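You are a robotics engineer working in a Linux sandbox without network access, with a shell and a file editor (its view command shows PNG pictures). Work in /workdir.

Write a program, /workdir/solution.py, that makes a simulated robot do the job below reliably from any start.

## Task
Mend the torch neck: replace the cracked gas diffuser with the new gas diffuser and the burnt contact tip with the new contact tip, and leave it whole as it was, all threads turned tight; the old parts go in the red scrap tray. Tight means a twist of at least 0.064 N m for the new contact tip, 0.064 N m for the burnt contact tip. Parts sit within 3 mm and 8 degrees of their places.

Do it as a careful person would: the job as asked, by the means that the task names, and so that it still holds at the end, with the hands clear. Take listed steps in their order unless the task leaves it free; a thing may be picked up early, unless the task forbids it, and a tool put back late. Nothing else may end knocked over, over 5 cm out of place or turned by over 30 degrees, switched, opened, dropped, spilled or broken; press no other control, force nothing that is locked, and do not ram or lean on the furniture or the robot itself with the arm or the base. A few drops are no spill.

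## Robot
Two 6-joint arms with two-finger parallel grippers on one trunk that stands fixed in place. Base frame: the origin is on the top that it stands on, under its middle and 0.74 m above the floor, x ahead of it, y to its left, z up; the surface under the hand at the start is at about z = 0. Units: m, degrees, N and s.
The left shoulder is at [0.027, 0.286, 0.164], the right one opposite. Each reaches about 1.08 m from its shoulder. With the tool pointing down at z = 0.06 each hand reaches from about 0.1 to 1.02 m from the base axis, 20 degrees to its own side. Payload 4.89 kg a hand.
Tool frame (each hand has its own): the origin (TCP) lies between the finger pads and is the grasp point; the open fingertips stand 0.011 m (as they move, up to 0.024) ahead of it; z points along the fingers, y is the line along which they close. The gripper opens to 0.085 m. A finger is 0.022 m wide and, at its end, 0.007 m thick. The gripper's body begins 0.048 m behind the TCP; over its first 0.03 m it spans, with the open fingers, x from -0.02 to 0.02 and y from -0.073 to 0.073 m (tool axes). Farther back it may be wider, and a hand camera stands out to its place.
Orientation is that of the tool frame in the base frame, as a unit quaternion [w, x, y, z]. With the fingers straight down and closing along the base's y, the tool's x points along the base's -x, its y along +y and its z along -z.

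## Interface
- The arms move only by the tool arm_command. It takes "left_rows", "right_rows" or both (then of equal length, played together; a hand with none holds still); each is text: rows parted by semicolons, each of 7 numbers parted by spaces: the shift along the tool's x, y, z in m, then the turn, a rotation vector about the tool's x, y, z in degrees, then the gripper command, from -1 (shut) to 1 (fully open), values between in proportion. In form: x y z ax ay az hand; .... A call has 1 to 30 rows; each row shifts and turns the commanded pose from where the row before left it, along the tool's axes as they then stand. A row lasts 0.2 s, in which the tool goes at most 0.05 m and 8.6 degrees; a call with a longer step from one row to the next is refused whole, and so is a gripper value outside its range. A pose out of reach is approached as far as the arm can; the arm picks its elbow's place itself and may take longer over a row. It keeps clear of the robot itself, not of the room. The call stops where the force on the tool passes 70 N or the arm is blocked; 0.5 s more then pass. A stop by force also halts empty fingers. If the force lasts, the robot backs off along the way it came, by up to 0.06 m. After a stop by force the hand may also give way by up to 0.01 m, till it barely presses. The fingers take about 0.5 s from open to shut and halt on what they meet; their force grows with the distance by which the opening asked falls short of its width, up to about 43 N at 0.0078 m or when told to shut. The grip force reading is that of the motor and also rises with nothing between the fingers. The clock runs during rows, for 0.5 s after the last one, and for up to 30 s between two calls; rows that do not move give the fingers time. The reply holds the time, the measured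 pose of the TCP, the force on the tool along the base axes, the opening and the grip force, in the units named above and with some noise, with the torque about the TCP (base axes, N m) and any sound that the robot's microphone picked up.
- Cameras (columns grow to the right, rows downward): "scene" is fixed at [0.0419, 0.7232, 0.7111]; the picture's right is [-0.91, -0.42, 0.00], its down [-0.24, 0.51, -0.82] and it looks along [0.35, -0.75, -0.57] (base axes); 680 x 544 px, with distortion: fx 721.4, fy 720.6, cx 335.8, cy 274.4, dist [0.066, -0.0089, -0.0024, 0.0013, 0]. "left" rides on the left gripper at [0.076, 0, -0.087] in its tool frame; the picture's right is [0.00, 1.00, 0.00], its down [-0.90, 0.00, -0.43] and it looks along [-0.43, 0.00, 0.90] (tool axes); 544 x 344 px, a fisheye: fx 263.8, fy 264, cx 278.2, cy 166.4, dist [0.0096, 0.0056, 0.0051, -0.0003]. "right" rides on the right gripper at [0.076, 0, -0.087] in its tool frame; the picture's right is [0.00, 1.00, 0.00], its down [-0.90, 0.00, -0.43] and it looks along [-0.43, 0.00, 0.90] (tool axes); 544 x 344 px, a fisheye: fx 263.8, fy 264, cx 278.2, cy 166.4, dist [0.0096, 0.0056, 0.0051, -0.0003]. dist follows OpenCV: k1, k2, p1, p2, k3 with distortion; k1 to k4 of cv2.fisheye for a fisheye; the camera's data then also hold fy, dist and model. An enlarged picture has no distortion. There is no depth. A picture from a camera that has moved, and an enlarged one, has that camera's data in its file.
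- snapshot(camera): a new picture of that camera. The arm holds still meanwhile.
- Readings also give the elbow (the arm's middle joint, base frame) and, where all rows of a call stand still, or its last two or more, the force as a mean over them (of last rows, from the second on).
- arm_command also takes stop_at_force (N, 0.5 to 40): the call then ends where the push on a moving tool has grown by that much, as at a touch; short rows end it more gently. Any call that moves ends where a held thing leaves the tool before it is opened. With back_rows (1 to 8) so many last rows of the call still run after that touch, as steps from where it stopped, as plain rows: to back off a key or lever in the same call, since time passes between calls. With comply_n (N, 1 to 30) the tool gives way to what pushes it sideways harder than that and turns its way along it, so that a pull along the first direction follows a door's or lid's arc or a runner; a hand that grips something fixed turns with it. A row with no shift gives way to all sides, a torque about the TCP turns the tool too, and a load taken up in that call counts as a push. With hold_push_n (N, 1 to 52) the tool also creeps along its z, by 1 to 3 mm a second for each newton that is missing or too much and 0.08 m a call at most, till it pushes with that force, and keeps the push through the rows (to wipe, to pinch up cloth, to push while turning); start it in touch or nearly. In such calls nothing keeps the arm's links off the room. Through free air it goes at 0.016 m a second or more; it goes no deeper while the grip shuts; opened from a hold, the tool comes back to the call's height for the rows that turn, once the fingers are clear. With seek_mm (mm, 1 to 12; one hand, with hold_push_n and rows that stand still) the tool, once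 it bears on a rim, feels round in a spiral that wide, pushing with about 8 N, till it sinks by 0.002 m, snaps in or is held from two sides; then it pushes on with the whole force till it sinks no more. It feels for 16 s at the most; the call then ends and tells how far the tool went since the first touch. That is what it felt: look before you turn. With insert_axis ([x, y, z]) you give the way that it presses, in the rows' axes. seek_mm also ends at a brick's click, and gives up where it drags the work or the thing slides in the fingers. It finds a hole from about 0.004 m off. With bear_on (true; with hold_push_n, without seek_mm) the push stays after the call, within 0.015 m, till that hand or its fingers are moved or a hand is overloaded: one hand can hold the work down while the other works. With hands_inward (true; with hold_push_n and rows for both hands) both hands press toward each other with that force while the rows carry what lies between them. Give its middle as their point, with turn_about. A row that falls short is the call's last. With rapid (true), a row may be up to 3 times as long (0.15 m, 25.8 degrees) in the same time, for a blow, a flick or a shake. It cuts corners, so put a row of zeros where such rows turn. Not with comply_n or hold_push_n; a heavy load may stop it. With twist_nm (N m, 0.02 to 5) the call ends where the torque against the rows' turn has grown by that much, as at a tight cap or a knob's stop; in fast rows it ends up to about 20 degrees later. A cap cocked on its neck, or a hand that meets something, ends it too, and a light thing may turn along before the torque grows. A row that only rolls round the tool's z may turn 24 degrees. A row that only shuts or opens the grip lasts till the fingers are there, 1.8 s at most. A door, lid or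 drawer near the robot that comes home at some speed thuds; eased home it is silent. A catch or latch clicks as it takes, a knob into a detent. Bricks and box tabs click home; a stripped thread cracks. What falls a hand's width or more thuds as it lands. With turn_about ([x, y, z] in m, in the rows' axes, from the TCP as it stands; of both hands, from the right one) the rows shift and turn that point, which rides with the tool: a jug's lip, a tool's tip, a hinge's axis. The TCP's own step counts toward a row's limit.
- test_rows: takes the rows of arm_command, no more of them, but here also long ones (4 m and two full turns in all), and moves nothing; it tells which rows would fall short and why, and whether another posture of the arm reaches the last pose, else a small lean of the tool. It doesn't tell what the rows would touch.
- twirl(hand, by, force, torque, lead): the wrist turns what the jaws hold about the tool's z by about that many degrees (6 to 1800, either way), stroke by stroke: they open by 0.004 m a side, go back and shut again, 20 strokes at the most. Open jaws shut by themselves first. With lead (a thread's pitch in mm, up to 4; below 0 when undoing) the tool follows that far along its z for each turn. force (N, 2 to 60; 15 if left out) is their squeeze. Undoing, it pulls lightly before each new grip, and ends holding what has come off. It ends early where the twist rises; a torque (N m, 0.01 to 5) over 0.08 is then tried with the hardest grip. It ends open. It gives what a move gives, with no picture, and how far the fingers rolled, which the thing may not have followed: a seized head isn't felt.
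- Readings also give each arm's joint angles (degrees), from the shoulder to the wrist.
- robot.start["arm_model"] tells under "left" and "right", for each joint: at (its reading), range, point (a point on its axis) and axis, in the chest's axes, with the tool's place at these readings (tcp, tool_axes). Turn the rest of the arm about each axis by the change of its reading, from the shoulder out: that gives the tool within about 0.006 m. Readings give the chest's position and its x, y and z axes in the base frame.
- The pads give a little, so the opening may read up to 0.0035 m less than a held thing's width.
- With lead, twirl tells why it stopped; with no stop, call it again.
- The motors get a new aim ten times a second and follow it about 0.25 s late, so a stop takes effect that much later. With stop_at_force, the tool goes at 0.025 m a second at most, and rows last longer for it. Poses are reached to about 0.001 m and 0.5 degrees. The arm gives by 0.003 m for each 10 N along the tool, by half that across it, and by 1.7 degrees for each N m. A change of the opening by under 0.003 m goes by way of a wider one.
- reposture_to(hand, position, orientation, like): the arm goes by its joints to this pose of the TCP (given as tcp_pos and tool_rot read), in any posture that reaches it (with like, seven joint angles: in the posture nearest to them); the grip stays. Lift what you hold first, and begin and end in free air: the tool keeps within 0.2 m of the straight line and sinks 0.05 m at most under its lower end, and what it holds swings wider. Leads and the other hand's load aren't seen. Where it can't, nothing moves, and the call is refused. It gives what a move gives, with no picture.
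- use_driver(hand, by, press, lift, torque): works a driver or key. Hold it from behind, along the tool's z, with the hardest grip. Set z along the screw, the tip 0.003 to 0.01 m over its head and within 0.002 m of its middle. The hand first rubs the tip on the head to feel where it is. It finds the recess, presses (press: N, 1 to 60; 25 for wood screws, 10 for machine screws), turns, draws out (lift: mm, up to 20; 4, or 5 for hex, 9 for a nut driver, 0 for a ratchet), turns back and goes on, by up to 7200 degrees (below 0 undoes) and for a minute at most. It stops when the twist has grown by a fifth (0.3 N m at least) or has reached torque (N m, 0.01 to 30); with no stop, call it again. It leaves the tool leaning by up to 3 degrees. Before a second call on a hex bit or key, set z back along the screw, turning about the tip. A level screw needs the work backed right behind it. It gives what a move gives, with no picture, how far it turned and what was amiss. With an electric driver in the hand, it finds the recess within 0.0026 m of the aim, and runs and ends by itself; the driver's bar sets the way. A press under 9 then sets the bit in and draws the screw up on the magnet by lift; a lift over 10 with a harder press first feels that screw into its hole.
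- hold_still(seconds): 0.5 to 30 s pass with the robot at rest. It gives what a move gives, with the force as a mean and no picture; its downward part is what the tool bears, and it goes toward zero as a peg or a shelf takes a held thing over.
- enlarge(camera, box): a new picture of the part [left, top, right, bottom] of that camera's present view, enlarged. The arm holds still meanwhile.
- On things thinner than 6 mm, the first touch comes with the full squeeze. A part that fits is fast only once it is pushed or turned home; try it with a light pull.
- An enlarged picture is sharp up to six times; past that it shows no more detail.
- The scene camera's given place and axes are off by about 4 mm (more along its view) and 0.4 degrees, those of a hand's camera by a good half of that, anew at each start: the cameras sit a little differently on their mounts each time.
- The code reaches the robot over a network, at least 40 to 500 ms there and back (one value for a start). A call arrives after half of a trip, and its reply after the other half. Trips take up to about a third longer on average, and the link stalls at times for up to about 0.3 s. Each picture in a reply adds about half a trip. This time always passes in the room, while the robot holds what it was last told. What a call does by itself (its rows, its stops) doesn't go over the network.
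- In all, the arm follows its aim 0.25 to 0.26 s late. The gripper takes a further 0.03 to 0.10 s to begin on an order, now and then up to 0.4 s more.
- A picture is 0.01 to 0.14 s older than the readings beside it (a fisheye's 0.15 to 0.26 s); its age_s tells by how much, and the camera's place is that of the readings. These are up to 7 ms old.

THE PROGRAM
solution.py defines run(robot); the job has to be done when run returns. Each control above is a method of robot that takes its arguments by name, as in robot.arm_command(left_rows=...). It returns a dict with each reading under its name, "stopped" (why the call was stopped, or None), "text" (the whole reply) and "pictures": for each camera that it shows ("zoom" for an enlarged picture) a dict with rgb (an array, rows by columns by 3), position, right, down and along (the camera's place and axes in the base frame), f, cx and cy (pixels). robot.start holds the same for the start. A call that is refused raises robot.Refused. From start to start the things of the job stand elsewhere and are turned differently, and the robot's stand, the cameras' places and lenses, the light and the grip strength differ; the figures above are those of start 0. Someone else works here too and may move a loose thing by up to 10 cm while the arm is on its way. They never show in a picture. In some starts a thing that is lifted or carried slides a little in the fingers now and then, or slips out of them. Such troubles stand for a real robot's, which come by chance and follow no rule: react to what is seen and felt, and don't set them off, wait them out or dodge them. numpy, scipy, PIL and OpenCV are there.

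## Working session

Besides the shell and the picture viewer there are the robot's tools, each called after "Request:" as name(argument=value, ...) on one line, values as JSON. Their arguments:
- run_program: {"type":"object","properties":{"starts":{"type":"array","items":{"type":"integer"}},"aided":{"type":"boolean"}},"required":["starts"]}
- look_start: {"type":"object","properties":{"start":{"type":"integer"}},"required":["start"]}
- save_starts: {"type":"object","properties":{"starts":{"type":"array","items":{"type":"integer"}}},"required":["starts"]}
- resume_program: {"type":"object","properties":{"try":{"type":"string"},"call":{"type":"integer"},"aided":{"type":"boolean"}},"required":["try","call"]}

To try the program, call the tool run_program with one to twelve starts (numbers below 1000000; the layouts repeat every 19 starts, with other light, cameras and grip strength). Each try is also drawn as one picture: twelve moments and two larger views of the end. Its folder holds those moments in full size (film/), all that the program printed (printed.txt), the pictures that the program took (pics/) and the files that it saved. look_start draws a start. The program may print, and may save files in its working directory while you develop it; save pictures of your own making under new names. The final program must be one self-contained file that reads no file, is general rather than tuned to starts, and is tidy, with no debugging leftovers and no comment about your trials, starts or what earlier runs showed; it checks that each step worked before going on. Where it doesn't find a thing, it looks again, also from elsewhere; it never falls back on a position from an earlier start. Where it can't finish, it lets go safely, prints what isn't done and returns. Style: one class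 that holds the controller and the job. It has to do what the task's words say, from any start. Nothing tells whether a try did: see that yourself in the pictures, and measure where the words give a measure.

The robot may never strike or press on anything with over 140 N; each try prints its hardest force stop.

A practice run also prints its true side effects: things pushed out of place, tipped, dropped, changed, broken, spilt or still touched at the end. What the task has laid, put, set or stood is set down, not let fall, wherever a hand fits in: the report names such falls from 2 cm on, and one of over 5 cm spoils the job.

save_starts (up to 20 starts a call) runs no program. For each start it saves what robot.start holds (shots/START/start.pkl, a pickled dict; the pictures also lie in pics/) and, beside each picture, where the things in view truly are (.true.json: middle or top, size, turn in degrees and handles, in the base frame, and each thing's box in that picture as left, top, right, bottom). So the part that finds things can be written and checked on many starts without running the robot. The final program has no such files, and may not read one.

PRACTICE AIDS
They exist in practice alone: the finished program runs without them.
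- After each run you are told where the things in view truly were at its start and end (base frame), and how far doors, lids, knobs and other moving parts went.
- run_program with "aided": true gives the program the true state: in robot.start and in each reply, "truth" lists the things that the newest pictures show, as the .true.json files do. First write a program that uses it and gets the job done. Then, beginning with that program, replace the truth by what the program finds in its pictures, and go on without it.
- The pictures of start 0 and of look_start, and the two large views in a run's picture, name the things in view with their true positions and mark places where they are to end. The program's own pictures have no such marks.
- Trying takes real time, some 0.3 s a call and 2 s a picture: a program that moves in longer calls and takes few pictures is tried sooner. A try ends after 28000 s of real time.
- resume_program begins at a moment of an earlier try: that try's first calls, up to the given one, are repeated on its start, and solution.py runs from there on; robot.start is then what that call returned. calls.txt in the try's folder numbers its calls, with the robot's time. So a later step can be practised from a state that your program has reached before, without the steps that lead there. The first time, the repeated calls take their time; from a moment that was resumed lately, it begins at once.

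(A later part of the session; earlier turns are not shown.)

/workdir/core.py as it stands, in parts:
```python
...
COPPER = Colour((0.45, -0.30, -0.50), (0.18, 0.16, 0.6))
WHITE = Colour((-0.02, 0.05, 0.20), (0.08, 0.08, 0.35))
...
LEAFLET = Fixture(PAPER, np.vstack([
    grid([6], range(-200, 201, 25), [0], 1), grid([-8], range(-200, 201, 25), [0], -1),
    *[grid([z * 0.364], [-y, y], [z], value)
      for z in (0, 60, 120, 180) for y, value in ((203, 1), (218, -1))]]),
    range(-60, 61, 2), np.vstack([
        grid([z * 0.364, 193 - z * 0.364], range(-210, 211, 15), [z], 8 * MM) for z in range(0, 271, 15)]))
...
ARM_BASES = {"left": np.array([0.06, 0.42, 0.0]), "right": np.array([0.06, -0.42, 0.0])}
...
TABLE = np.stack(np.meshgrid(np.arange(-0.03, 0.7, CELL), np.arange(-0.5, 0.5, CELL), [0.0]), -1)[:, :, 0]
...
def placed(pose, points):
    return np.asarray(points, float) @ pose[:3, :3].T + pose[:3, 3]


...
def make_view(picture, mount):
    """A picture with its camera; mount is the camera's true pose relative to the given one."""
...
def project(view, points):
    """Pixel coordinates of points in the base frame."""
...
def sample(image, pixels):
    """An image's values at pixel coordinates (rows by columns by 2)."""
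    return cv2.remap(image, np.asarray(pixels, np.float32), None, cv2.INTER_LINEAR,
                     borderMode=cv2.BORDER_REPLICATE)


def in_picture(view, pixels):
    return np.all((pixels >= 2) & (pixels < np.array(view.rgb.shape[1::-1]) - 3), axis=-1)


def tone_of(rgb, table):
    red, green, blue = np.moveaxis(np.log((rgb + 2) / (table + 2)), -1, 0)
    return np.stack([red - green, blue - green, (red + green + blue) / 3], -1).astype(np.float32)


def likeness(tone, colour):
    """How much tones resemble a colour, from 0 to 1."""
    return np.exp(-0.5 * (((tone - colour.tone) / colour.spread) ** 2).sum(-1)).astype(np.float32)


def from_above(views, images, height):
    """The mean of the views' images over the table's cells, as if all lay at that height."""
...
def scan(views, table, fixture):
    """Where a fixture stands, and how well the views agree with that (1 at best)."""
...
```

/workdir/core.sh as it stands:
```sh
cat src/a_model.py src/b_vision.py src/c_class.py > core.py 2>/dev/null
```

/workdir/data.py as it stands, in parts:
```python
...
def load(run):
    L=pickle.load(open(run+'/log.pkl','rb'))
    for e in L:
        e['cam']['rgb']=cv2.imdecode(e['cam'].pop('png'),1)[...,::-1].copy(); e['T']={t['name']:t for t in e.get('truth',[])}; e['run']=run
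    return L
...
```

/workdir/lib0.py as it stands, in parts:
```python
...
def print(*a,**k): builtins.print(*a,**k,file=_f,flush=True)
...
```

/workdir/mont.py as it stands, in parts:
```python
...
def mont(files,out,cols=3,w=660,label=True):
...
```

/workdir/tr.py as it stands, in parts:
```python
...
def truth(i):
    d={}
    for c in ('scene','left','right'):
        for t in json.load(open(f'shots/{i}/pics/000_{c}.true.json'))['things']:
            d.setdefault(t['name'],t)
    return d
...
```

```bash
cd /workdir && cat src/b_vision.py && cat src/stage1.py
```

```text
# -------------------------------------------------------------------------------------- vision

def make_view(picture, mount):
    """A picture with its camera; mount is the camera's true pose relative to the given one."""
    axes = np.column_stack([picture[k] for k in ("right", "down", "along")])
    given = pose_of(picture["position"], Rotation.from_matrix(axes).as_matrix())
    fisheye = np.asarray(picture["dist"], float) if picture.get("model") == "fisheye" else None
    rgb = np.asarray(picture["rgb"], np.float32)[:None if fisheye is None else ROWS_ABOVE_FINGERS]
    return SimpleNamespace(
        given=given, pose=given @ mount, rgb=rgb, smooth=cv2.GaussianBlur(rgb, (0, 0), 1.0),
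        focal=np.array([picture["f"], picture.get("fy", picture["f"])], float),
        centre=np.array([picture["cx"], picture["cy"]], float), fisheye=fisheye)


def project(view, points):
    """Pixel coordinates of points in the base frame."""
    local = (np.asarray(points, float) - view.pose[:3, 3]) @ view.pose[:3, :3]
    if view.fisheye is None:
        return local[..., :2] / np.maximum(local[..., 2:], 1e-6) * view.focal + view.centre
    angle = np.arctan2(np.linalg.norm(local[..., :2], axis=-1), local[..., 2])
    bent = angle * np.polyval([*view.fisheye[::-1], 1.0], np.minimum(angle, 1.5) ** 2)
    return unit(local[..., :2]) * bent[..., None] * view.focal + view.centre


def back_project(view, pixel, point, normal):
    """Where a pixel's ray in an enlarged picture meets the plane through point with that normal."""
    eye, ray = view.pose[:3, 3], view.pose[:3, :3] @ [*((pixel - view.centre) / view.focal), 1]
    return eye + ray * ((point - eye) @ normal) / (ray @ normal)


def pixels_per_mm(view, point):
    return view.focal[0] * MM / max((point - view.pose[:3, 3]) @ view.pose[:3, 2], 0.02)


def sample(image, pixels):
    """An image's values at pixel coordinates (rows by columns by 2)."""
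    return cv2.remap(image, np.asarray(pixels, np.float32), None, cv2.INTER_LINEAR,
                     borderMode=cv2.BORDER_REPLICATE)


def in_picture(view, pixels):
    return np.all((pixels >= 2) & (pixels < np.array(view.rgb.shape[1::-1]) - 3), axis=-1)


def tone_of(rgb, table):
    red, green, blue = np.moveaxis(np.log((rgb + 2) / (table + 2)), -1, 0)
    return np.stack([red - green, blue - green, (red + green + blue) / 3], -1).astype(np.float32)


def likeness(tone, colour):
    """How much tones resemble a colour, from 0 to 1."""
    return np.exp(-0.5 * (((tone - colour.tone) / colour.spread) ** 2).sum(-1)).astype(np.float32)


def from_above(views, images, height):
    """The mean of the views' images over the table's cells, as if all lay at that height."""
    total = count = 0
    for view, image in zip(views, images):
        pixels = project(view, TABLE + height * UP)
        seen = in_picture(view, pixels) & (np.linalg.norm(pixels - view.centre, axis=-1) < view.focal[0])
        total, count = total + sample(image, pixels) * seen, count + seen
    return (total / np.maximum(count, 1)).astype(np.float32)


def scan(views, table, fixture):
    """Where a fixture stands, and how well the views agree with that (1 at best)."""
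    images = [np.minimum(4 * likeness(tone_of(v.rgb, table), fixture.colour), 2) - 1 for v in views]
    pad = int(np.linalg.norm(fixture.probes[:, :2], axis=1).max() / CELL) + 2
    maps = {z: np.pad(from_above(views, images, z), pad) for z in set(fixture.probes[:, 2])}
    rows, columns = TABLE.shape[:2]
    found = []
    for angle in fixture.turns:
        cells = np.rint(fixture.probes[:, :3] @ turn(angle * UP).T / CELL).astype(int) + pad
        score = sum(maps[z][v:v + rows, u:u + columns] * np.float32(sign)
                    for (u, v, _), (z, sign) in zip(cells, fixture.probes[:, 2:]))
        _, best, _, (u, v) = cv2.minMaxLoc(score)
        found.append((pose_of(TABLE[v, u], turn(angle * UP)), best / len(cells)))
    return max(found, key=lambda item: item[1])


def material(shape, points):
    """Which points (the part's frame, mm) lie within the part."""
    z, radius = points[..., 2], np.linalg.norm(points[..., :2], axis=-1)
    outer = np.interp(z, *np.transpose(shape.outer))
    if shape.hexagon:
        low, high, flats = shape.hexagon
        off_flat = np.arctan2(points[..., 1], points[..., 0]) % (np.pi / 3) - np.pi / 6
        outer = np.where((z > low + 0.1) & (z < high - 0.1), flats / 2 / np.cos(off_flat), outer)
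    bore = np.interp(z, *np.transpose(shape.bore))
    return ((z > 0.1) & (z < shape.outer[-1][0] - 0.1) & (radius < outer - 0.1)
            & ((radius > bore + 0.1) | (bore == 0)))


def on_circle(z, radius, angle):
    return np.stack([radius * np.cos(angle), radius * np.sin(angle), z + 0 * angle], -1)


def outline(shape, eye, step):
    """Points and tangents of the edges that show from eye (the part's frame, mm)."""
    points, tangents = [], []

    def line(a, b):
        count = max(1, int(np.linalg.norm(b - a) / step))
        points.append(a + (np.arange(count)[:, None] + 0.5) / count * (b - a))
        tangents.append(np.tile(unit(b - a), (count, 1)))

    for z, radius in shape.rings:
        angles = np.linspace(0, 2 * np.pi, max(8, int(2 * np.pi * radius / step)), endpoint=False)
        points.append(on_circle(z, radius, angles))
        tangents.append(on_circle(0, 1, angles + np.pi / 2))
    for (z0, r0), (z1, r1) in zip(shape.outer, shape.outer[1:]):
        if z1 - z0 > 2:
            cosine = (r0 + (r1 - r0) / (z1 - z0) * (eye[2] - z0)) / max(np.hypot(*eye[:2]), 1e-6)
            for side in (-1, 1) if abs(cosine) < 1 else ():
                angle = np.arctan2(eye[1], eye[0]) + side * np.arccos(cosine)
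                line(on_circle(z0, r0, angle), on_circle(z1, r1, angle))
    if shape.hexagon:
        *heights, flats = shape.hexagon
        lower, upper = (on_circle(z, flats / np.sqrt(3), np.arange(7) * np.pi / 3) for z in heights)
        for k in range(6):
            line(lower[k], lower[k + 1])
            line(upper[k], upper[k + 1])
            line(lower[k], upper[k])
    points, tangents = np.concatenate(points), np.concatenate(tangents)
    along_sight = np.r_[0.3, 0.6, 1:12, 12:length_of(shape) / MM + 5:2.5]
    seen = ~material(shape, points[:, None] + unit(eye - points)[:, None] * along_sight[:, None]).any(1)
    return points[seen], tangents[seen]


def drawn_edges(view, shape, pose, step):
    """A part's visible edge points in its own frame and in pixels, and their normals in pixels."""
    points, tangents = outline(shape, placed(np.linalg.inv(pose), view.pose[:3, 3]) / MM, step)
    pixels = project(view, placed(pose, points * MM))
    along = unit(project(view, placed(pose, (points + 0.1 * tangents) * MM)) - pixels)
    return points * MM, pixels, along[:, ::-1] * [1, -1]


def nearest_edges(view, pixels, normals, reach):
    """For each point, the offset along its normal to the likeliest edge, and that edge's weight."""
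    steps = np.arange(-int(reach) - 3, int(reach) + 4.0)
    track = pixels[:, None] + normals[:, None] * steps[:, None]
    sideways = 1.5 * normals[:, None, ::-1] * [1, -1]
    left, centre, right = (sample(view.smooth, track + k * sideways) for k in (-1, 0, 1))
    slope = np.linalg.norm(np.gradient((left + centre + right) / 3, axis=1), axis=2)
    peaks = (slope >= np.roll(slope, 1, 1)) & (slope > np.roll(slope, -1, 1))
    peaks &= slope > 0.5 * np.linalg.norm(left - right, axis=2)
    strength = np.maximum(slope * peaks - 0.8, 0)
    strength /= strength + 3.0
    best = np.argmax((strength * np.exp(-(steps / reach) ** 2))[:, 1:-1], 1) + 1
    rows = np.arange(len(best))
    a, b, c = (slope[rows, best + k] for k in (-1, 0, 1))
    offsets = steps[best] + np.clip(0.5 * (c - a) / np.maximum(2 * b - a - c, 1e-6), -0.5, 0.5)
    return offsets, strength[rows, best] * in_picture(view, pixels)


def fit(views, shape, pose, freedom, basis=np.eye(3), mount=None):
    """Pull a part's model onto the edges in some views; support is the share of edges that show.

    freedom: how far it may shift (mm) and turn (degrees) along the axes of basis. Given a first
    guess of the camera's mount, that is estimated too.
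    """
    spread = np.array([*freedom, *(() if mount is None else (2.5, 2.5, 5, 0.25, 0.25, 0.25))], float)
    middle = middle_of(shape, pose)

    def solved(x):
        x = x * spread
        true_mount = None if mount is None else mount @ pose_of(x[6:9] * MM, turn(x[9:]))
        for view in () if mount is None else views:
            view.pose = view.given @ true_mount
        return shifted(turned(pose, basis @ x[3:6], middle), basis @ x[:3] * MM), true_mount

    def misfit(x):
        now, _ = solved(x)
        return np.concatenate([((project(view, placed(now, points)) - edges) * normals).sum(1) / span
                               for view, points, edges, normals, span in matches])

    x = np.zeros(len(spread))
    for window in (1.3, 1.0, 0.75, 0.55, 0.4, 0.3, 0.3, 0.3):
        now, _ = solved(x)
        matches, weights = [], []
        for view in views:
            points, pixels, normals = drawn_edges(view, shape, now, 0.7)
            reach = max(window * pixels_per_mm(view, middle), 2.0)
            offsets, weight = nearest_edges(view, pixels, normals, reach)
            matches.append((view, points, pixels + normals * offsets[:, None], normals, reach / 2))
            weights.append(weight)
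        weights = np.concatenate(weights)
        for _ in range(2):
            error = misfit(x)
            jacobian = np.column_stack([(misfit(x + 1e-3 * d) - error) / 1e-3 for d in np.eye(len(x))])
            weighted = jacobian.T * weights / (1 + error ** 2) ** 2
            x = x - np.linalg.solve(weighted @ jacobian + np.eye(len(x)), weighted @ error + x)
    support = np.mean(weights * np.exp(-misfit(x) ** 2 / 2))
    now, true_mount = solved(x)
    return SimpleNamespace(pose=now, support=support, mount=true_mount)


def edge_maps(view, shrink):
    """For eight directions, how well each pixel of the shrunken picture lies on such an edge."""
    small = cv2.resize(view.rgb, None, fx=shrink, fy=shrink, interpolation=cv2.INTER_AREA)
    dy, dx = np.gradient(cv2.GaussianBlur(small, (0, 0), 0.8), axis=(0, 1))
    slopes = [np.linalg.norm(dx * np.cos(a) + dy * np.sin(a), axis=2) for a in np.arange(8) * np.pi / 8]
    strengths = [np.maximum(slopes[k] - 1.3 * slopes[k - 4] - 1.0, 0) for k in range(8)]
    return [cv2.GaussianBlur((s / (s + 6.0)).astype(np.float32), (0, 0), 0.7) for s in strengths]


def hunt(view, shape, guesses, reach, normal=UP, keep=4):
    """Slide guessed poses within a plane by up to reach; gives those that cover most edges."""
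    scale = pixels_per_mm(view, middle_of(shape, guesses[0]))
    shrink = min(1.0, 1 / (0.45 * scale))
    span = int(reach / MM * scale * shrink) + 1
    pad = 2 * span + 2
    maps = [np.pad(m, pad) for m in edge_maps(view, shrink)]
    limit = np.array(maps[0].shape[::-1]) - span - 1
    found = []
    for pose in guesses:
        _, pixels, normals = drawn_edges(view, shape, pose, 1.5)
        cells = np.clip(np.rint((pixels + 0.5) * shrink - 0.5).astype(int) + pad, span, limit)
        bins = np.rint(np.arctan2(normals[:, 1], normals[:, 0]) / (np.pi / 8)).astype(int) % 8
        score = sum(maps[k][v - span:v + span + 1, u - span:u + span + 1] for (u, v), k in zip(cells, bins))
        _, best, _, where = cv2.minMaxLoc(score / len(cells))
        middle = middle_of(shape, pose)
        pixel = project(view, middle) + (np.array(where) - span) / shrink
        found.append((best, shifted(pose, back_project(view, pixel, middle, normal) - middle)))
    return [pose for _, pose in sorted(found, key=lambda item: -item[0])[:keep]]


def tone_at(view, table, shape, pose):
    """The tone that a picture shows where a part would be."""
    heights, angles = np.meshgrid(np.linspace(0.15, 0.95, 12) * length_of(shape) / MM, np.arange(24) / 3.8)
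    points = on_circle(heights, 0.85 * np.interp(heights, *np.transpose(shape.outer)), angles)
    return np.median(tone_of(sample(view.smooth, project(view, placed(pose, points * MM))), table), (0, 1))


def likely_spots(views, table, colour, leaflet, count):
    """Points over the table where the views show a small patch of a colour, best first."""
    images = []
    for view in views:
        ground = cv2.medianBlur(view.rgb.astype(np.uint8), 25).astype(np.float32)
        contrast = np.linalg.norm(tone_of(view.rgb, ground) * [2, 2, 1], axis=2)
        patch = likeness(tone_of(view.rgb, table), colour) * np.clip(contrast / 0.2 - 0.3, 0, 1)
        image = np.sqrt(np.maximum(cv2.GaussianBlur(patch, (0, 0), 3) - cv2.GaussianBlur(patch, (0, 0), 7), 0))
        if leaflet is not None:
            corners = project(view, placed(leaflet, LEAFLET.body[:, :3] - [0.006, 0, 0]))
            cv2.fillConvexPoly(image, cv2.convexHull(np.rint(corners).astype(np.int32)), 0)
        images.append(image)
    plan = from_above(views, images, 0.014)
    rows, columns = np.nonzero((plan == cv2.dilate(plan, np.ones((9, 9)))) & (plan > 0.05))
    best = np.argsort(-plan[rows, columns])[:count]
    return TABLE[rows[best], columns[best]], plan[rows[best], columns[best]]


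class S:
    def __init__(self, robot):
        self.robot=robot; self.state=robot.start; self.opening=OPEN
    def call(self, control, **a):
        r=getattr(self.robot,control)(**a)
        if 'right_tcp_pos' in r: self.state=r
        return r
    def tool(self,hand='right'):
        w,x,y,z=self.state[hand+'_tool_rot']; return pose_of(self.state[hand+'_tcp_pos'],Rotation.from_quat([x,y,z,w]).as_matrix())
    def follow(self,poses,hand='right'):
        poses=[self.tool(hand),*poses]
        for i in range(0,len(poses)-1,30):
            r=self.call('arm_command',**{hand+'_rows':rows_through(poses[i:i+31],self.opening)})
            if r['stopped']: print(r['text'])
        e=distance(self.tool(hand),poses[-1])
        if e>0.012: print("short",hand,e)
def run(robot):
    import pickle
    s=S(robot); log=[]
    t=s.tool('left'); base=ARM_BASES['left']; out=(t[:3,3]-base)*[1,1,0]
    up=pose_of(base+0.36*unit(out)+0.55*UP,t[:3,:3]); s.follow(between(t,up,0.045),'left')
    s.follow([turned(up,a*UP,base) for a in np.linspace(0,140-bearing(out),30)[1:]],'left')
    for x,y,h in SURVEY_STATIONS:
        s.follow(between(s.tool(),hand_pose([x,y,0.42],h,12),0.045)); s.call('hold_still',seconds=0.5)
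        o=s.call('snapshot',camera='right'); c=dict(o['pictures']['right']); c['png']=cv2.imencode('.png',c.pop('rgb')[...,::-1])[1]
        log.append(dict(tag='survey',cam=c,truth=o['truth']))
    pickle.dump(log,open('log.pkl','wb'))
```

```bash
cd /workdir && cat data.py tr.py mont.py u2.py && ls && ls runs
```

```text
import pickle,cv2,numpy as np,glob
def load(run):
    L=pickle.load(open(run+'/log.pkl','rb'))
    for e in L:
        e['cam']['rgb']=cv2.imdecode(e['cam'].pop('png'),1)[...,::-1].copy(); e['T']={t['name']:t for t in e.get('truth',[])}; e['run']=run
    return L
def bgr(e): return e['cam']['rgb'][...,::-1].copy()
import json,pickle,sys
def truth(i):
    d={}
    for c in ('scene','left','right'):
        for t in json.load(open(f'shots/{i}/pics/000_{c}.true.json'))['things']:
            d.setdefault(t['name'],t)
    return d
if __name__=='__main__':
  for i in range(19):
    s=pickle.load(open(f'shots/{i}/start.pkl','rb'))
    print(i,'scene',s['pictures']['scene']['position'],'L',s['left_tcp_pos'],'R',s['right_tcp_pos'],s['chest position'])
    for n,t in truth(i).items():
        print('    ',n,t.get('centre',t.get('top')),t['size'],t['yaw'],t.get('foot_top_z',''))
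import sys,cv2,numpy as np
def mont(files,out,cols=3,w=660,label=True):
    ims=[]
    for f in files:
        im=cv2.imread(f) if isinstance(f,str) else f
        h=int(im.shape[0]*w/im.shape[1]); im=cv2.resize(im,(w,h),interpolation=cv2.INTER_CUBIC if w>im.shape[1] else cv2.INTER_AREA)
        if label and isinstance(f,str): cv2.putText(im,f.split('/')[-1][:-4],(4,14),0,0.45,(0,255,255),1)
        ims.append(im)
    H=max(i.shape[0] for i in ims)
    ims=[np.pad(i,((0,H-i.shape[0]),(0,0),(0,0))) for i in ims]
    while len(ims)%cols: ims.append(np.zeros_like(ims[0]))
    cv2.imwrite(out,np.vstack([np.hstack(ims[i:i+cols]) for i in range(0,len(ims),cols)]))
if __name__=='__main__':
    mont(sys.argv[4:],sys.argv[1],int(sys.argv[2]),int(sys.argv[3]))
from core import *
from data import *
from tr import truth
from mont import mont
import time,sys,glob
np.set_printoptions(precision=3,suppress=True,linewidth=200)
ims=[]
for run in sorted(glob.glob('runs/020_*')):
    r=int(run.split('start')[1]); L=load(run); V=[make_view(e['cam'],np.eye(4)) for e in L if e['tag']=='survey']; T=truth(r%19)
    g=TABLE[70:260:4,40:120:4]
    tab=np.median(np.concatenate([sample(v.rgb,project(v,g))[in_picture(v,project(v,g))] for v in V]),0)
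    out=f'{r} {tab.round()}'
    for n,F in (('gas nozzle',STAND),('red scrap tray',TRAY),('peg',PEG_PLATE),('leaflet',LEAFLET)):
        p,s=scan(V,tab,F); q=T.get(n)
        c=placed(p,{'gas nozzle':NECK_ON_STAND,'leaflet':[0.0965,0,0]}.get(n,[0,0,0]))
        if q: out+=' | %s %.2f %s %.0f'%(n[:4],s,((c[:2]-q.get('centre',q.get('top'))[:2])*1000).round(),wrapped(bearing(p[:3,0])-q['yaw']-(0 if F is TRAY else 90),180))
        else: out+=' | peg %.2f'%s
    for n,c in (('new gas diffuser',WHITE),('new contact tip',COPPER)):
        P,s=likely_spots(V,tab,c,p,12); d=np.linalg.norm(P[:,:2]-T[n]['centre'][:2],axis=1)
        out+=' | rank %d %.0f %.2f/%.2f'%(d.argmin(),d.min()*1000,s[d.argmin()],s[int(d.argmin()==0)])
    print(out)
    if r in map(int,sys.argv[1:]):
        for v in V:
            ims.append(v.rgb[...,::-1].astype(np.uint8))
        for v in V:
            ims.append(cv2.cvtColor((255*np.minimum(1,2*likeness(tone_of(v.rgb,tab),PAPER))).astype(np.uint8),cv2.COLOR_GRAY2BGR))
if ims: mont(ims,'pics/a.png',4,500)
core.py
core.sh
data.py
dev.py
e1.py
e10.py
e11.py
e2.py
e3.py
e4.py
e5.py
e6.py
e7.py
e8.py
e9.py
lib0.py
mont.py
mounts.pkl
pics
runs
shots
solution.py
src
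start0
t1.py
t2.py
t3.py
t4.py
t5.py
t6.py
t7.py
t8.py
t9.py
tr.py
u1.py
u2.py
vis.py
002_start0
003_start0
004_start0
005_start0
006_start0
007_start0
009_start100
009_start101
009_start102
009_start104
009_start106
009_start107
010_start100
010_start101
010_start102
010_start104
010_start106
010_start107
011_start100
011_start101
011_start102
011_start104
011_start106
011_start107
012_start0
013_start0
014_start101
015_start0
016_start0
017_start0
018_start0
019_start190
020_start191
020_start193
020_start194
020_start196
020_start197
020_start198
020_start199
020_start200
020_start201
020_start204
020_start205
020_start208
```

```bash
cd /workdir && python3 - <<'E'
from tr import truth
for i in range(19):
    T=truth(i)
    s=f'{i:2d} '
    for n,k in (('gas nozzle','N'),('new gas diffuser','D'),('new contact tip','T'),('red scrap tray','tray'),('peg','peg'),('leaflet','leaf')):
        if n in T:
            t=T[n]; c=t.get('centre',t.get('top'))
            s+=f"{k}({c[0]:.3f},{c[1]:.3f},{c[2]:.3f};{t['yaw']:.0f}) "
    print(s)
print(truth(0).keys())
for n,t in truth(0).items(): print(t)
E
sh core.sh; cat src/a_model.py src/b_vision.py > core.py; python3 u2.py
```

```text
 0 N(0.275,0.050,0.152;-90) D(0.372,0.123,0.011;70) T(0.192,-0.014,0.019;-63) tray(0.175,-0.141,0.004;-63) leaf(0.576,0.067,0.133;-107) 
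 1 N(0.275,-0.050,0.152;-90) D(0.347,0.031,0.011;159) T(0.104,0.135,0.019;-149) tray(0.368,-0.273,0.004;-79) leaf(0.510,0.030,0.133;-95) 
 2 N(0.225,0.050,0.152;-90) D(0.208,0.117,0.011;135) T(0.094,0.065,0.019;76) tray(0.095,-0.163,0.004;-119) leaf(0.476,-0.009,0.133;-92) 
 3 N(0.225,-0.050,0.152;-90) D(0.150,-0.001,0.011;121) T(0.222,0.025,0.019;-84) tray(0.257,-0.312,0.004;-83) leaf(0.434,0.012,0.133;-93) 
 4 N(0.275,0.050,0.152;-90) D(0.250,0.054,0.019;-6) T(0.197,0.150,0.019;133) tray(0.162,-0.199,0.004;-80) leaf(0.490,0.085,0.133;-97) 
 5 N(0.225,0.000,0.152;-90) D(0.153,0.123,0.011;33) T(0.117,0.147,0.019;88) tray(0.158,-0.256,0.004;-74) leaf(0.513,0.014,0.133;-94) 
 6 N(0.275,0.000,0.152;-90) D(0.341,0.187,0.011;-33) T(0.127,-0.059,0.019;65) tray(0.236,-0.235,0.004;-112) leaf(0.552,-0.101,0.133;-85) 
 7 N(0.275,0.000,0.152;-90) D(0.204,0.135,0.011;137) T(0.346,-0.016,0.019;102) tray(0.220,-0.206,0.004;-113) leaf(0.539,-0.132,0.133;-70) 
 8 N(0.275,0.000,0.152;-90) D(0.261,0.148,0.023;-99) T(0.277,0.067,0.019;77) tray(0.213,-0.243,0.004;-98) leaf(0.572,0.023,0.133;-109) 
 9 N(0.275,0.100,0.152;-90) D(0.364,0.126,0.011;-11) T(0.391,0.079,0.019;-173) tray(0.313,-0.139,0.004;-104) leaf(0.630,0.109,0.133;-93) 
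10 N(0.225,0.050,0.152;-90) D(0.165,0.044,0.009;-89) T(0.041,0.242,0.019;-141) tray(0.248,-0.223,0.004;-116) leaf(0.564,0.011,0.133;-72) 
11 N(0.225,-0.050,0.152;-90) D(0.116,0.081,0.011;-81) T(0.260,0.280,0.019;49) tray(0.350,-0.265,0.004;-97) leaf(0.445,0.072,0.133;-100) 
12 N(0.275,0.000,0.152;-90) D(0.357,0.124,0.011;76) T(0.202,-0.008,0.019;136) tray(0.137,-0.166,0.004;-62) leaf(0.605,-0.114,0.133;-78) 
13 N(0.275,-0.050,0.152;-90) D(0.343,0.128,0.011;-115) T(0.299,0.056,0.019;-122) tray(0.208,-0.290,0.004;-113) leaf(0.516,-0.101,0.133;-92) 
14 N(0.175,0.100,0.152;-90) D(0.066,0.163,0.011;-98) T(0.275,0.309,0.019;-56) tray(0.308,0.104,0.004;91) leaf(0.519,0.116,0.133;-104) 
15 N(0.225,0.000,0.152;-90) D(0.208,0.181,0.023;38) T(0.305,0.082,0.019;-149) tray(0.238,-0.224,0.004;-61) leaf(0.534,-0.067,0.133;-108) 
16 N(0.275,0.000,0.152;-90) D(0.323,0.259,0.011;-143) T(0.167,-0.029,0.019;-54) tray(0.190,-0.264,0.004;-107) leaf(0.513,0.023,0.133;-93) 
17 N(0.275,0.100,0.152;-90) D(0.191,0.173,0.011;-61) T(0.301,0.176,0.019;-173) tray(0.284,-0.167,0.004;-68) leaf(0.501,0.155,0.133;-96) 
18 N(0.275,0.100,0.152;-90) D(0.296,0.282,0.023;-19) T(0.182,0.068,0.019;-155) tray(0.327,-0.125,0.004;-61) leaf(0.543,0.046,0.133;-93) 
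dict_keys(['new gas diffuser', 'new contact tip', 'gas nozzle', 'burnt contact tip', 'red scrap tray', 'leaflet'])
{'name': 'new gas diffuser', 'centre': [0.372, 0.123, 0.011], 'size': [0.019, 0.019, 0.022], 'yaw': 70.0, 'tilt': 0, 'foot_top_z': [0.0, 0.022], 'box': [288, 400, 302, 422]}
{'name': 'new contact tip', 'centre': [0.192, -0.014, 0.019], 'size': [0.015, 0.013, 0.037], 'yaw': -63.0, 'tilt': 0, 'foot_top_z': [0.0, 0.037], 'box': [449, 370, 461, 393]}
{'name': 'gas nozzle', 'centre': [0.275, 0.05, 0.152], 'size': [0.025, 0.025, 0.077], 'yaw': -90.0, 'tilt': 0, 'foot_top_z': [0.113, 0.19], 'box': [376, 287, 397, 347]}
{'name': 'burnt contact tip', 'centre': [0.275, 0.05, 0.169], 'size': [0.015, 0.013, 0.037], 'yaw': -90.0, 'tilt': 0, 'foot_top_z': [0.151, 0.188]}
{'name': 'red scrap tray', 'top': [0.175, -0.141, 0.004], 'size': [0.11, 0.08], 'yaw': -63.0}
{'name': 'leaflet', 'centre': [0.576, 0.067, 0.133], 'size': [0.42, 0.193, 0.265], 'yaw': -107.0, 'tilt': 0, 'foot_top_z': [0.0, 0.265], 'box': [-10, 130, 331, 469]}
191 [163. 159. 142.] | gas  0.72 [4. 3.] 0 | red  0.68 [4. 1.] -1 | peg 0.70 | leaf 0.72 [ 6. -0.] -1 | rank 2 3 0.45/0.50 | rank 0 4 0.50/0.49
193 [132. 132. 128.] | gas  0.75 [-0. -0.] 0 | red  0.64 [-2. -2.] -1 | peg 0.71 | leaf 0.72 [ 1. -5.] 1 | rank 6 412 0.54/0.57 | rank 0 4 0.49/0.48
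194 [157. 146. 133.] | gas  0.68 [-2.  2.] 0 | red  0.55 [-3. -1.] 0 | peg 0.66 | leaf 0.59 [ -1. -10.] -1 | rank 3 7 0.39/0.59 | rank 0 3 0.44/0.25
196 [160. 152. 141.] | gas  0.79 [-2.  1.] 0 | red  0.65 [-2. -1.] 0 | peg 0.72 | leaf 0.66 [ 3. -2.] -1 | rank 1 2 0.46/0.54 | rank 0 4 0.51/0.22
197 [163. 159. 150.] | gas  0.76 [-2.  1.] 0 | red  0.59 [-4.  0.] 1 | peg 0.72 | leaf 0.66 [-1.  4.] 0 | rank 10 6 0.36/0.60 | rank 0 1 0.49/0.21
198 [156. 149. 140.] | gas  0.77 [1. 1.] 0 | red  0.60 [3. 1.] 2 | peg 0.63 | leaf 0.68 [  3. -10.] 1 | rank 4 3 0.41/0.52 | rank 1 2 0.37/0.44
199 [141. 137. 126.] | gas  0.70 [-5.  3.] 0 | red  0.59 [-4. -1.] 0 | peg 0.70 | leaf 0.61 [  3. -19.] -1 | rank 2 7 0.45/0.60 | rank 0 4 0.47/0.21
200 [161. 152. 139.] | gas  0.67 [-0. -1.] 0 | red  0.56 [ 1. -4.] 0 | peg 0.67 | leaf 0.72 [10. -1.] 2 | rank 0 4 0.65/0.56 | rank 0 2 0.53/0.24
201 [173. 165. 155.] | gas  0.72 [ 3. -0.] 0 | red  0.60 [ 1. -1.] 1 | peg 0.65 | leaf 0.50 [ 2. -3.] 2 | rank 8 1 0.39/0.60 | rank 0 3 0.54/0.30
204 [154. 147. 134.] | gas  0.79 [-1. -0.] 0 | red  0.63 [ 1. -1.] 1 | peg 0.69 | leaf 0.57 [ 4. -9.] 0 | rank 2 3 0.41/0.47 | rank 0 2 0.56/0.27
205 [157. 151. 143.] | gas  0.72 [-3.  1.] 0 | red  0.53 [-1.  3.] 1 | peg 0.67 | leaf 0.72 [ 1. -1.] -2 | rank 1 4 0.42/0.50 | rank 1 4 0.43/0.52
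208 [170. 162. 147.] | gas  0.79 [-2.  3.] 0 | red  0.63 [-0.  0.] 1 | peg 0.77 | leaf 0.65 [-3. -7.] -1 | rank 1 2 0.42/0.59 | rank 0 2 0.47/0.21
```

View /workdir/start0/pics/000_scene.png

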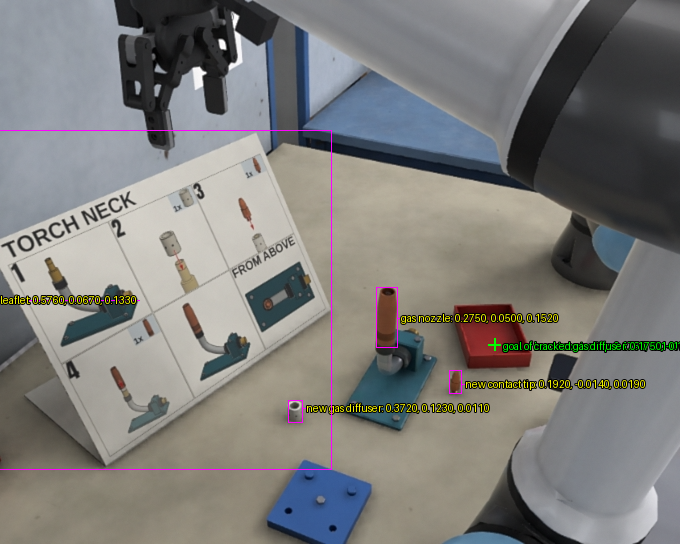

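```bash
cd /workdir && cat > u3.py <<'E'
from core import *
from data import *
from tr import truth
from mont import mont
import time,sys,glob
np.set_printoptions(precision=3,suppress=True,linewidth=200)
ims=[]
for run in sorted(glob.glob('runs/020_*')):
    r=int(run.split('start')[1]); L=load(run); V=[make_view(e['cam'],np.eye(4)) for e in L if e['tag']=='survey']; T=truth(r%19)
    c=np.array(T['new gas diffuser']['centre'])
    for v in V:
        p=project(v,c)
        im=cv2.getRectSubPix(v.rgb.astype(np.uint8),(40,40),(float(p[0]),float(p[1])))
        if not in_picture(v,p): im[:]=0
        ims.append(im[...,::-1].copy())
mont(ims,'pics/a.png',12,130)
E
python3 u3.py
```

```text
(no output)
```

View /workdir/pics/a.png

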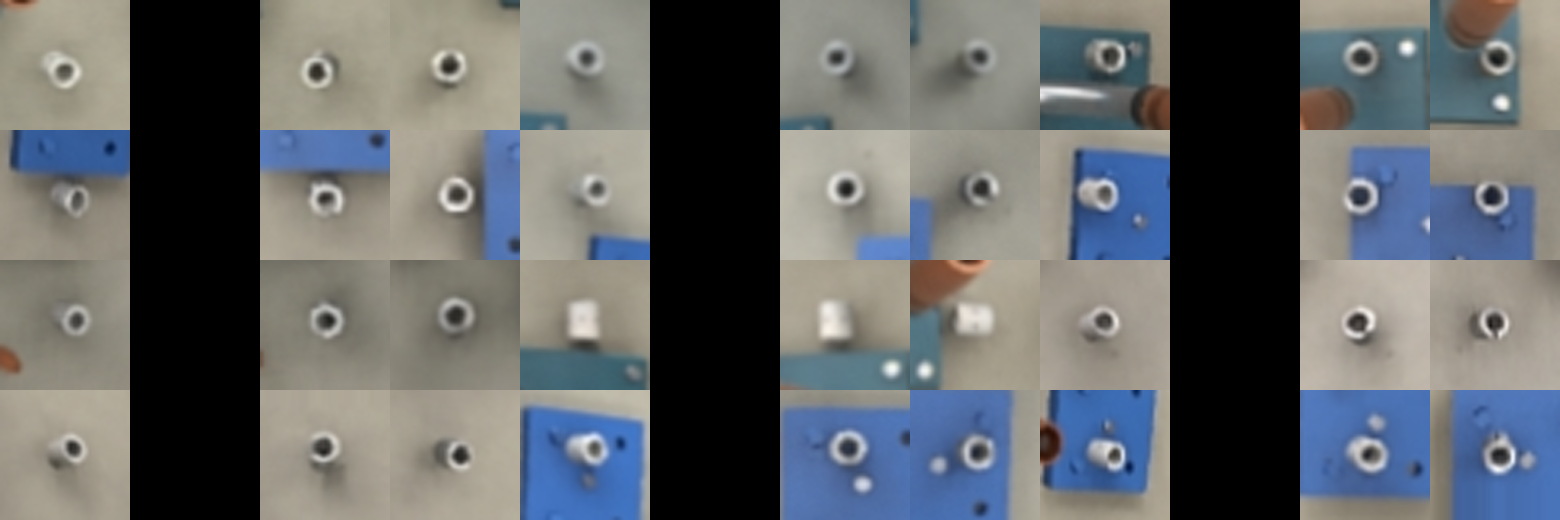

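```bash
cd /workdir && cat > u4.py <<'E'
from core import *
from data import *
from tr import truth
from mont import mont
import time,sys,glob
np.set_printoptions(precision=3,suppress=True,linewidth=200)
def disc(n): return cv2.getStructuringElement(cv2.MORPH_ELLIPSE,(n,n))
def spots(views, table, colour, leaflet, count, a,b,c):
    images=[]
    for view in views:
        tone=tone_of(view.rgb,table)
        if colour is WHITE: signal=np.log((view.rgb+2)/(table+2)).min(2).astype(np.float32)
        else: signal=(tone[...,0]-tone[...,1])*.6
        filled=cv2.morphologyEx(cv2.morphologyEx(signal,cv2.MORPH_CLOSE,disc(a)),cv2.MORPH_OPEN,disc(b))
        blob=cv2.morphologyEx(filled,cv2.MORPH_TOPHAT,disc(c))
        like=cv2.dilate(likeness(tone*[1,1,0]+[0,0,colour.tone[2]],colour),disc(3))
        image=cv2.GaussianBlur(np.tanh(blob/0.2)*like,(0,0),2.5)
        if leaflet is not None:
            corners = project(view, placed(leaflet, LEAFLET.body[:, :3] - [0.006, 0, 0]))
            cv2.fillConvexPoly(image, cv2.convexHull(np.rint(corners).astype(np.int32)), 0)
        images.append(image)
    plan = from_above(views, images, 0.018)
    rows, columns = np.nonzero((plan == cv2.dilate(plan, np.ones((9, 9)))) & (plan > 0.05))
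    best = np.argsort(-plan[rows, columns])[:count]
    return TABLE[rows[best], columns[best]], plan[rows[best], columns[best]]
for run in sorted(glob.glob('runs/020_*')):
    r=int(run.split('start')[1]); L=load(run); V=[make_view(e['cam'],np.eye(4)) for e in L if e['tag']=='survey']; T=truth(r%19)
    g=TABLE[70:260:4,40:120:4]
    tab=np.median(np.concatenate([sample(v.rgb,project(v,g))[in_picture(v,project(v,g))] for v in V]),0)
    out=f'{r}'
    p,s=scan(V,tab,LEAFLET)
    for n,c,k in (('new gas diffuser',WHITE,(7,7,15)),('new gas diffuser',WHITE,(7,7,19)),('new gas diffuser',WHITE,(7,5,15)),('new contact tip',COPPER,(7,5,15))):
        P,s=spots(V,tab,c,p,12,*k); d=np.linalg.norm(P[:,:2]-T[n]['centre'][:2],axis=1)
        o=int(d.argmin()==0)
        out+=' | %d %.0f %.2f/%.2f %s'%(d.argmin(),d.min()*1000,s[d.argmin()],s[o] if len(s)>1 else 0,P[o,:2].round(2) if len(s)>1 else '')
    print(out)
E
python3 u4.py
```

```text
191 | 0 4 0.59/0.51 [-0.   -0.38] | 0 4 0.61/0.59 [ 0.67 -0.16] | 0 5 0.61/0.53 [-0.   -0.38] | 1 4 0.51/0.54 [ 0.67 -0.13]
193 | 7 96 0.39/0.68 [0.66 0.3 ] | 10 96 0.40/0.76 [-0.   -0.38] | 6 98 0.44/0.69 [-0.   -0.38] | 1 4 0.48/0.50 [ 0.55 -0.16]
194 | 0 4 0.68/0.66 [-0.   -0.39] | 1 4 0.71/0.73 [-0.   -0.39] | 0 4 0.69/0.69 [-0.   -0.39] | 0 3 0.42/0.33 [ 0.61 -0.04]
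196 | 1 1 0.62/0.67 [-0.01 -0.38] | 1 1 0.63/0.80 [-0.01 -0.38] | 1 1 0.66/0.71 [-0.01 -0.38] | 0 1 0.57/0.21 [ 0.29 -0.06]
197 | 7 161 0.24/0.68 [-0.01 -0.39] | 4 195 0.33/0.77 [-0.01 -0.39] | 7 144 0.26/0.72 [-0.01 -0.39] | 0 1 0.49/0.22 [ 0.27 -0.04]
198 | 0 0 0.59/0.41 [ 0.01 -0.37] | 0 0 0.60/0.54 [-0.02  0.38] | 0 0 0.59/0.45 [ 0.69 -0.17] | 1 5 0.36/0.37 [ 0.7  -0.14]
199 | 1 4 0.57/0.70 [-0.01 -0.39] | 1 4 0.58/0.79 [-0.01 -0.39] | 1 4 0.59/0.73 [-0.01 -0.39] | 0 4 0.48/0.27 [0.28 0.17]
200 | 1 4 0.61/0.70 [-0.   -0.38] | 1 4 0.65/0.81 [-0.   -0.38] | 1 4 0.73/0.74 [-0.   -0.38] | 0 2 0.54/0.24 [0.22 0.1 ]
201 | 4 2 0.31/0.45 [ 0.22 -0.08] | 7 2 0.33/0.62 [ 0.53 -0.09] | 3 2 0.41/0.46 [ 0.22 -0.08] | 0 3 0.54/0.29 [ 0.53 -0.06]
204 | 5 0 0.23/0.61 [0.13 0.34] | 10 0 0.24/0.72 [0.13 0.34] | 3 4 0.34/0.62 [0.13 0.34] | 0 3 0.60/0.33 [0.15 0.09]
205 | 0 4 0.68/0.44 [ 0.22 -0.04] | 0 4 0.68/0.59 [ 0.61 -0.33] | 0 4 0.68/0.46 [ 0.22 -0.04] | 1 2 0.38/0.57 [ 0.63 -0.3 ]
208 | 0 4 0.69/0.50 [0.27 0.07] | 0 4 0.69/0.55 [-0.01 -0.39] | 0 4 0.69/0.53 [0.27 0.07] | 0 2 0.48/0.27 [0.28 0.16]
```

```bash
cd /workdir && cat > u4.py <<'E'
from core import *
from data import *
from tr import truth
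from mont import mont
import time,sys,glob
np.set_printoptions(precision=3,suppress=True,linewidth=200)
def disc(n): return cv2.getStructuringElement(cv2.MORPH_ELLIPSE,(n,n))
IM=[]
def spots(views, table, colour, leaflet, count, a,b,c):
    images=[]
    for view in views:
        tone=tone_of(view.rgb,table)
        ground = cv2.medianBlur(view.rgb.astype(np.uint8), 25).astype(np.float32)
        local=tone_of(view.rgb, ground)
        if a==0:
            contrast = np.linalg.norm(local * [2, 2, 1], axis=2)
            patch = likeness(tone, colour) * np.clip(contrast / 0.2 - 0.3, 0, 1)
        else:
            like=likeness(tone*[1,1,0]+[0,0,colour.tone[2]],colour)
            if colour is WHITE:
                signal=np.log((view.rgb+2)/(table+2)).min(2).astype(np.float32)
                blob=cv2.morphologyEx(signal,cv2.MORPH_TOPHAT,disc(15))
                if a==2: blob=np.maximum(blob,cv2.morphologyEx(signal,cv2.MORPH_BLACKHAT,disc(7)))
                if a==3: blob=np.maximum(signal-np.log((ground+2)/(table+2)).min(2),cv2.morphologyEx(signal,cv2.MORPH_BLACKHAT,disc(7)))
                if a==4: blob=np.maximum(signal-np.log((ground+2)/(table+2)).min(2),0)
            patch=(np.clip(blob/b-0.3,0,1)*like).astype(np.float32)
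        image = np.sqrt(np.maximum(cv2.GaussianBlur(patch, (0, 0), c) - cv2.GaussianBlur(patch, (0, 0), 7), 0))
        if leaflet is not None:
            corners = project(view, placed(leaflet, LEAFLET.body[:, :3] - [0.006, 0, 0]))
            cv2.fillConvexPoly(image, cv2.convexHull(np.rint(corners).astype(np.int32)), 0)
        images.append(image)
    plan = from_above(views, images, 0.018)
    for base in ARM_BASES.values(): plan[np.linalg.norm(TABLE-base,axis=2)<0.11]=0
    rows, columns = np.nonzero((plan == cv2.dilate(plan, np.ones((9, 9)))) & (plan > 0.05))
    best = np.argsort(-plan[rows, columns])[:count]
    return TABLE[rows[best], columns[best]], plan[rows[best], columns[best]]
for run in sorted(glob.glob('runs/020_*')):
    r=int(run.split('start')[1]); L=load(run); V=[make_view(e['cam'],np.eye(4)) for e in L if e['tag']=='survey']; T=truth(r%19)
    g=TABLE[70:260:4,40:120:4]
    tab=np.median(np.concatenate([sample(v.rgb,project(v,g))[in_picture(v,project(v,g))] for v in V]),0)
    out=f'{r}'
    p,s=scan(V,tab,LEAFLET)
    for k in ((1,.15,3),(2,.15,3),(3,.15,3),(3,.1,3),(4,.1,3)):
        n,c='new gas diffuser',WHITE
        P,s=spots(V,tab,c,p,12,*k); d=np.linalg.norm(P[:,:2]-T[n]['centre'][:2],axis=1)
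        o=int(d.argmin()==0)
        out+=' | %d %.0f %.2f/%.2f %s'%(d.argmin(),d.min()*1000,s[d.argmin()],s[o] if len(s)>1 else 0,P[o,:2].round(2) if len(s)>1 else '')
    print(out)
E
python3 u4.py
```

```text
191 | 4 4 0.48/0.57 [ 0.67 -0.16] | 0 4 0.64/0.57 [ 0.67 -0.16] | 0 4 0.61/0.51 [-0.02 -0.07] | 0 1 0.62/0.58 [ 0.65 -0.16] | 4 6 0.44/0.59 [ 0.65 -0.16]
193 | 9 1 0.49/0.64 [0.57 0.26] | 0 1 0.65/0.60 [0.56 0.01] | 2 5 0.59/0.62 [ 0.61 -0.2 ] | 1 5 0.63/0.65 [ 0.61 -0.2 ] | 6 447 0.60/0.65 [ 0.61 -0.2 ]
194 | 2 4 0.50/0.53 [0.7  0.08] | 1 4 0.58/0.58 [0.66 0.14] | 0 4 0.58/0.54 [-0.03  0.05] | 1 4 0.58/0.58 [-0.02  0.06] | 2 4 0.45/0.60 [-0.02  0.06]
196 | 0 2 0.59/0.59 [0.03 0.02] | 0 2 0.68/0.56 [ 0.03 -0.02] | 0 1 0.65/0.50 [ 0.02 -0.04] | 0 1 0.66/0.51 [ 0.03 -0.04] | 0 2 0.50/0.49 [-0.03 -0.07]
197 | 3 1 0.49/0.64 [0.62 0.01] | 0 1 0.67/0.60 [0.62 0.01] | 1 3 0.60/0.62 [0.7  0.01] | 0 3 0.63/0.61 [0.7  0.01] | 8 8 0.39/0.65 [0.7  0.01]
198 | 4 4 0.49/0.62 [ 0.69 -0.17] | 2 3 0.52/0.62 [ 0.69 -0.17] | 2 4 0.50/0.57 [0.55 0.24] | 3 3 0.51/0.63 [ 0.69 -0.17] | 4 3 0.48/0.63 [ 0.69 -0.17]
199 | 2 7 0.52/0.56 [0.03 0.02] | 0 4 0.67/0.52 [ 0.04 -0.02] | 0 4 0.63/0.58 [-0.03  0.05] | 0 4 0.64/0.58 [-0.03  0.05] | 4 7 0.43/0.61 [-0.03  0.05]
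200 | 0 4 0.69/0.63 [0.67 0.27] | 0 4 0.68/0.58 [0.67 0.26] | 0 4 0.68/0.51 [0.7  0.25] | 0 4 0.68/0.51 [0.7  0.28] | 0 4 0.70/0.59 [0.69 0.27]
201 | 7 4 0.50/0.61 [ 0.54 -0.09] | 0 4 0.64/0.60 [ 0.54 -0.09] | 1 4 0.60/0.61 [ 0.59 -0.09] | 0 4 0.62/0.62 [ 0.54 -0.09] | 11 2 0.40/0.62 [ 0.54 -0.09]
204 | 5 3 0.47/0.56 [ 0.68 -0.04] | 0 3 0.67/0.54 [ 0.68 -0.04] | 0 0 0.62/0.48 [ 0.69 -0.05] | 0 0 0.65/0.54 [ 0.68 -0.04] | 4 4 0.37/0.49 [0.17 0.07]
205 | 4 4 0.51/0.62 [ 0.69 -0.11] | 3 4 0.53/0.61 [ 0.69 -0.12] | 3 4 0.53/0.59 [ 0.7  -0.12] | 3 4 0.53/0.60 [ 0.7  -0.12] | 2 4 0.50/0.61 [ 0.69 -0.36]
208 | 2 4 0.52/0.57 [0.03 0.03] | 0 4 0.55/0.54 [ 0.03 -0.03] | 0 4 0.55/0.54 [-0.03  0.06] | 1 4 0.55/0.56 [-0.03  0.06] | 3 4 0.51/0.60 [-0.03  0.06]
```

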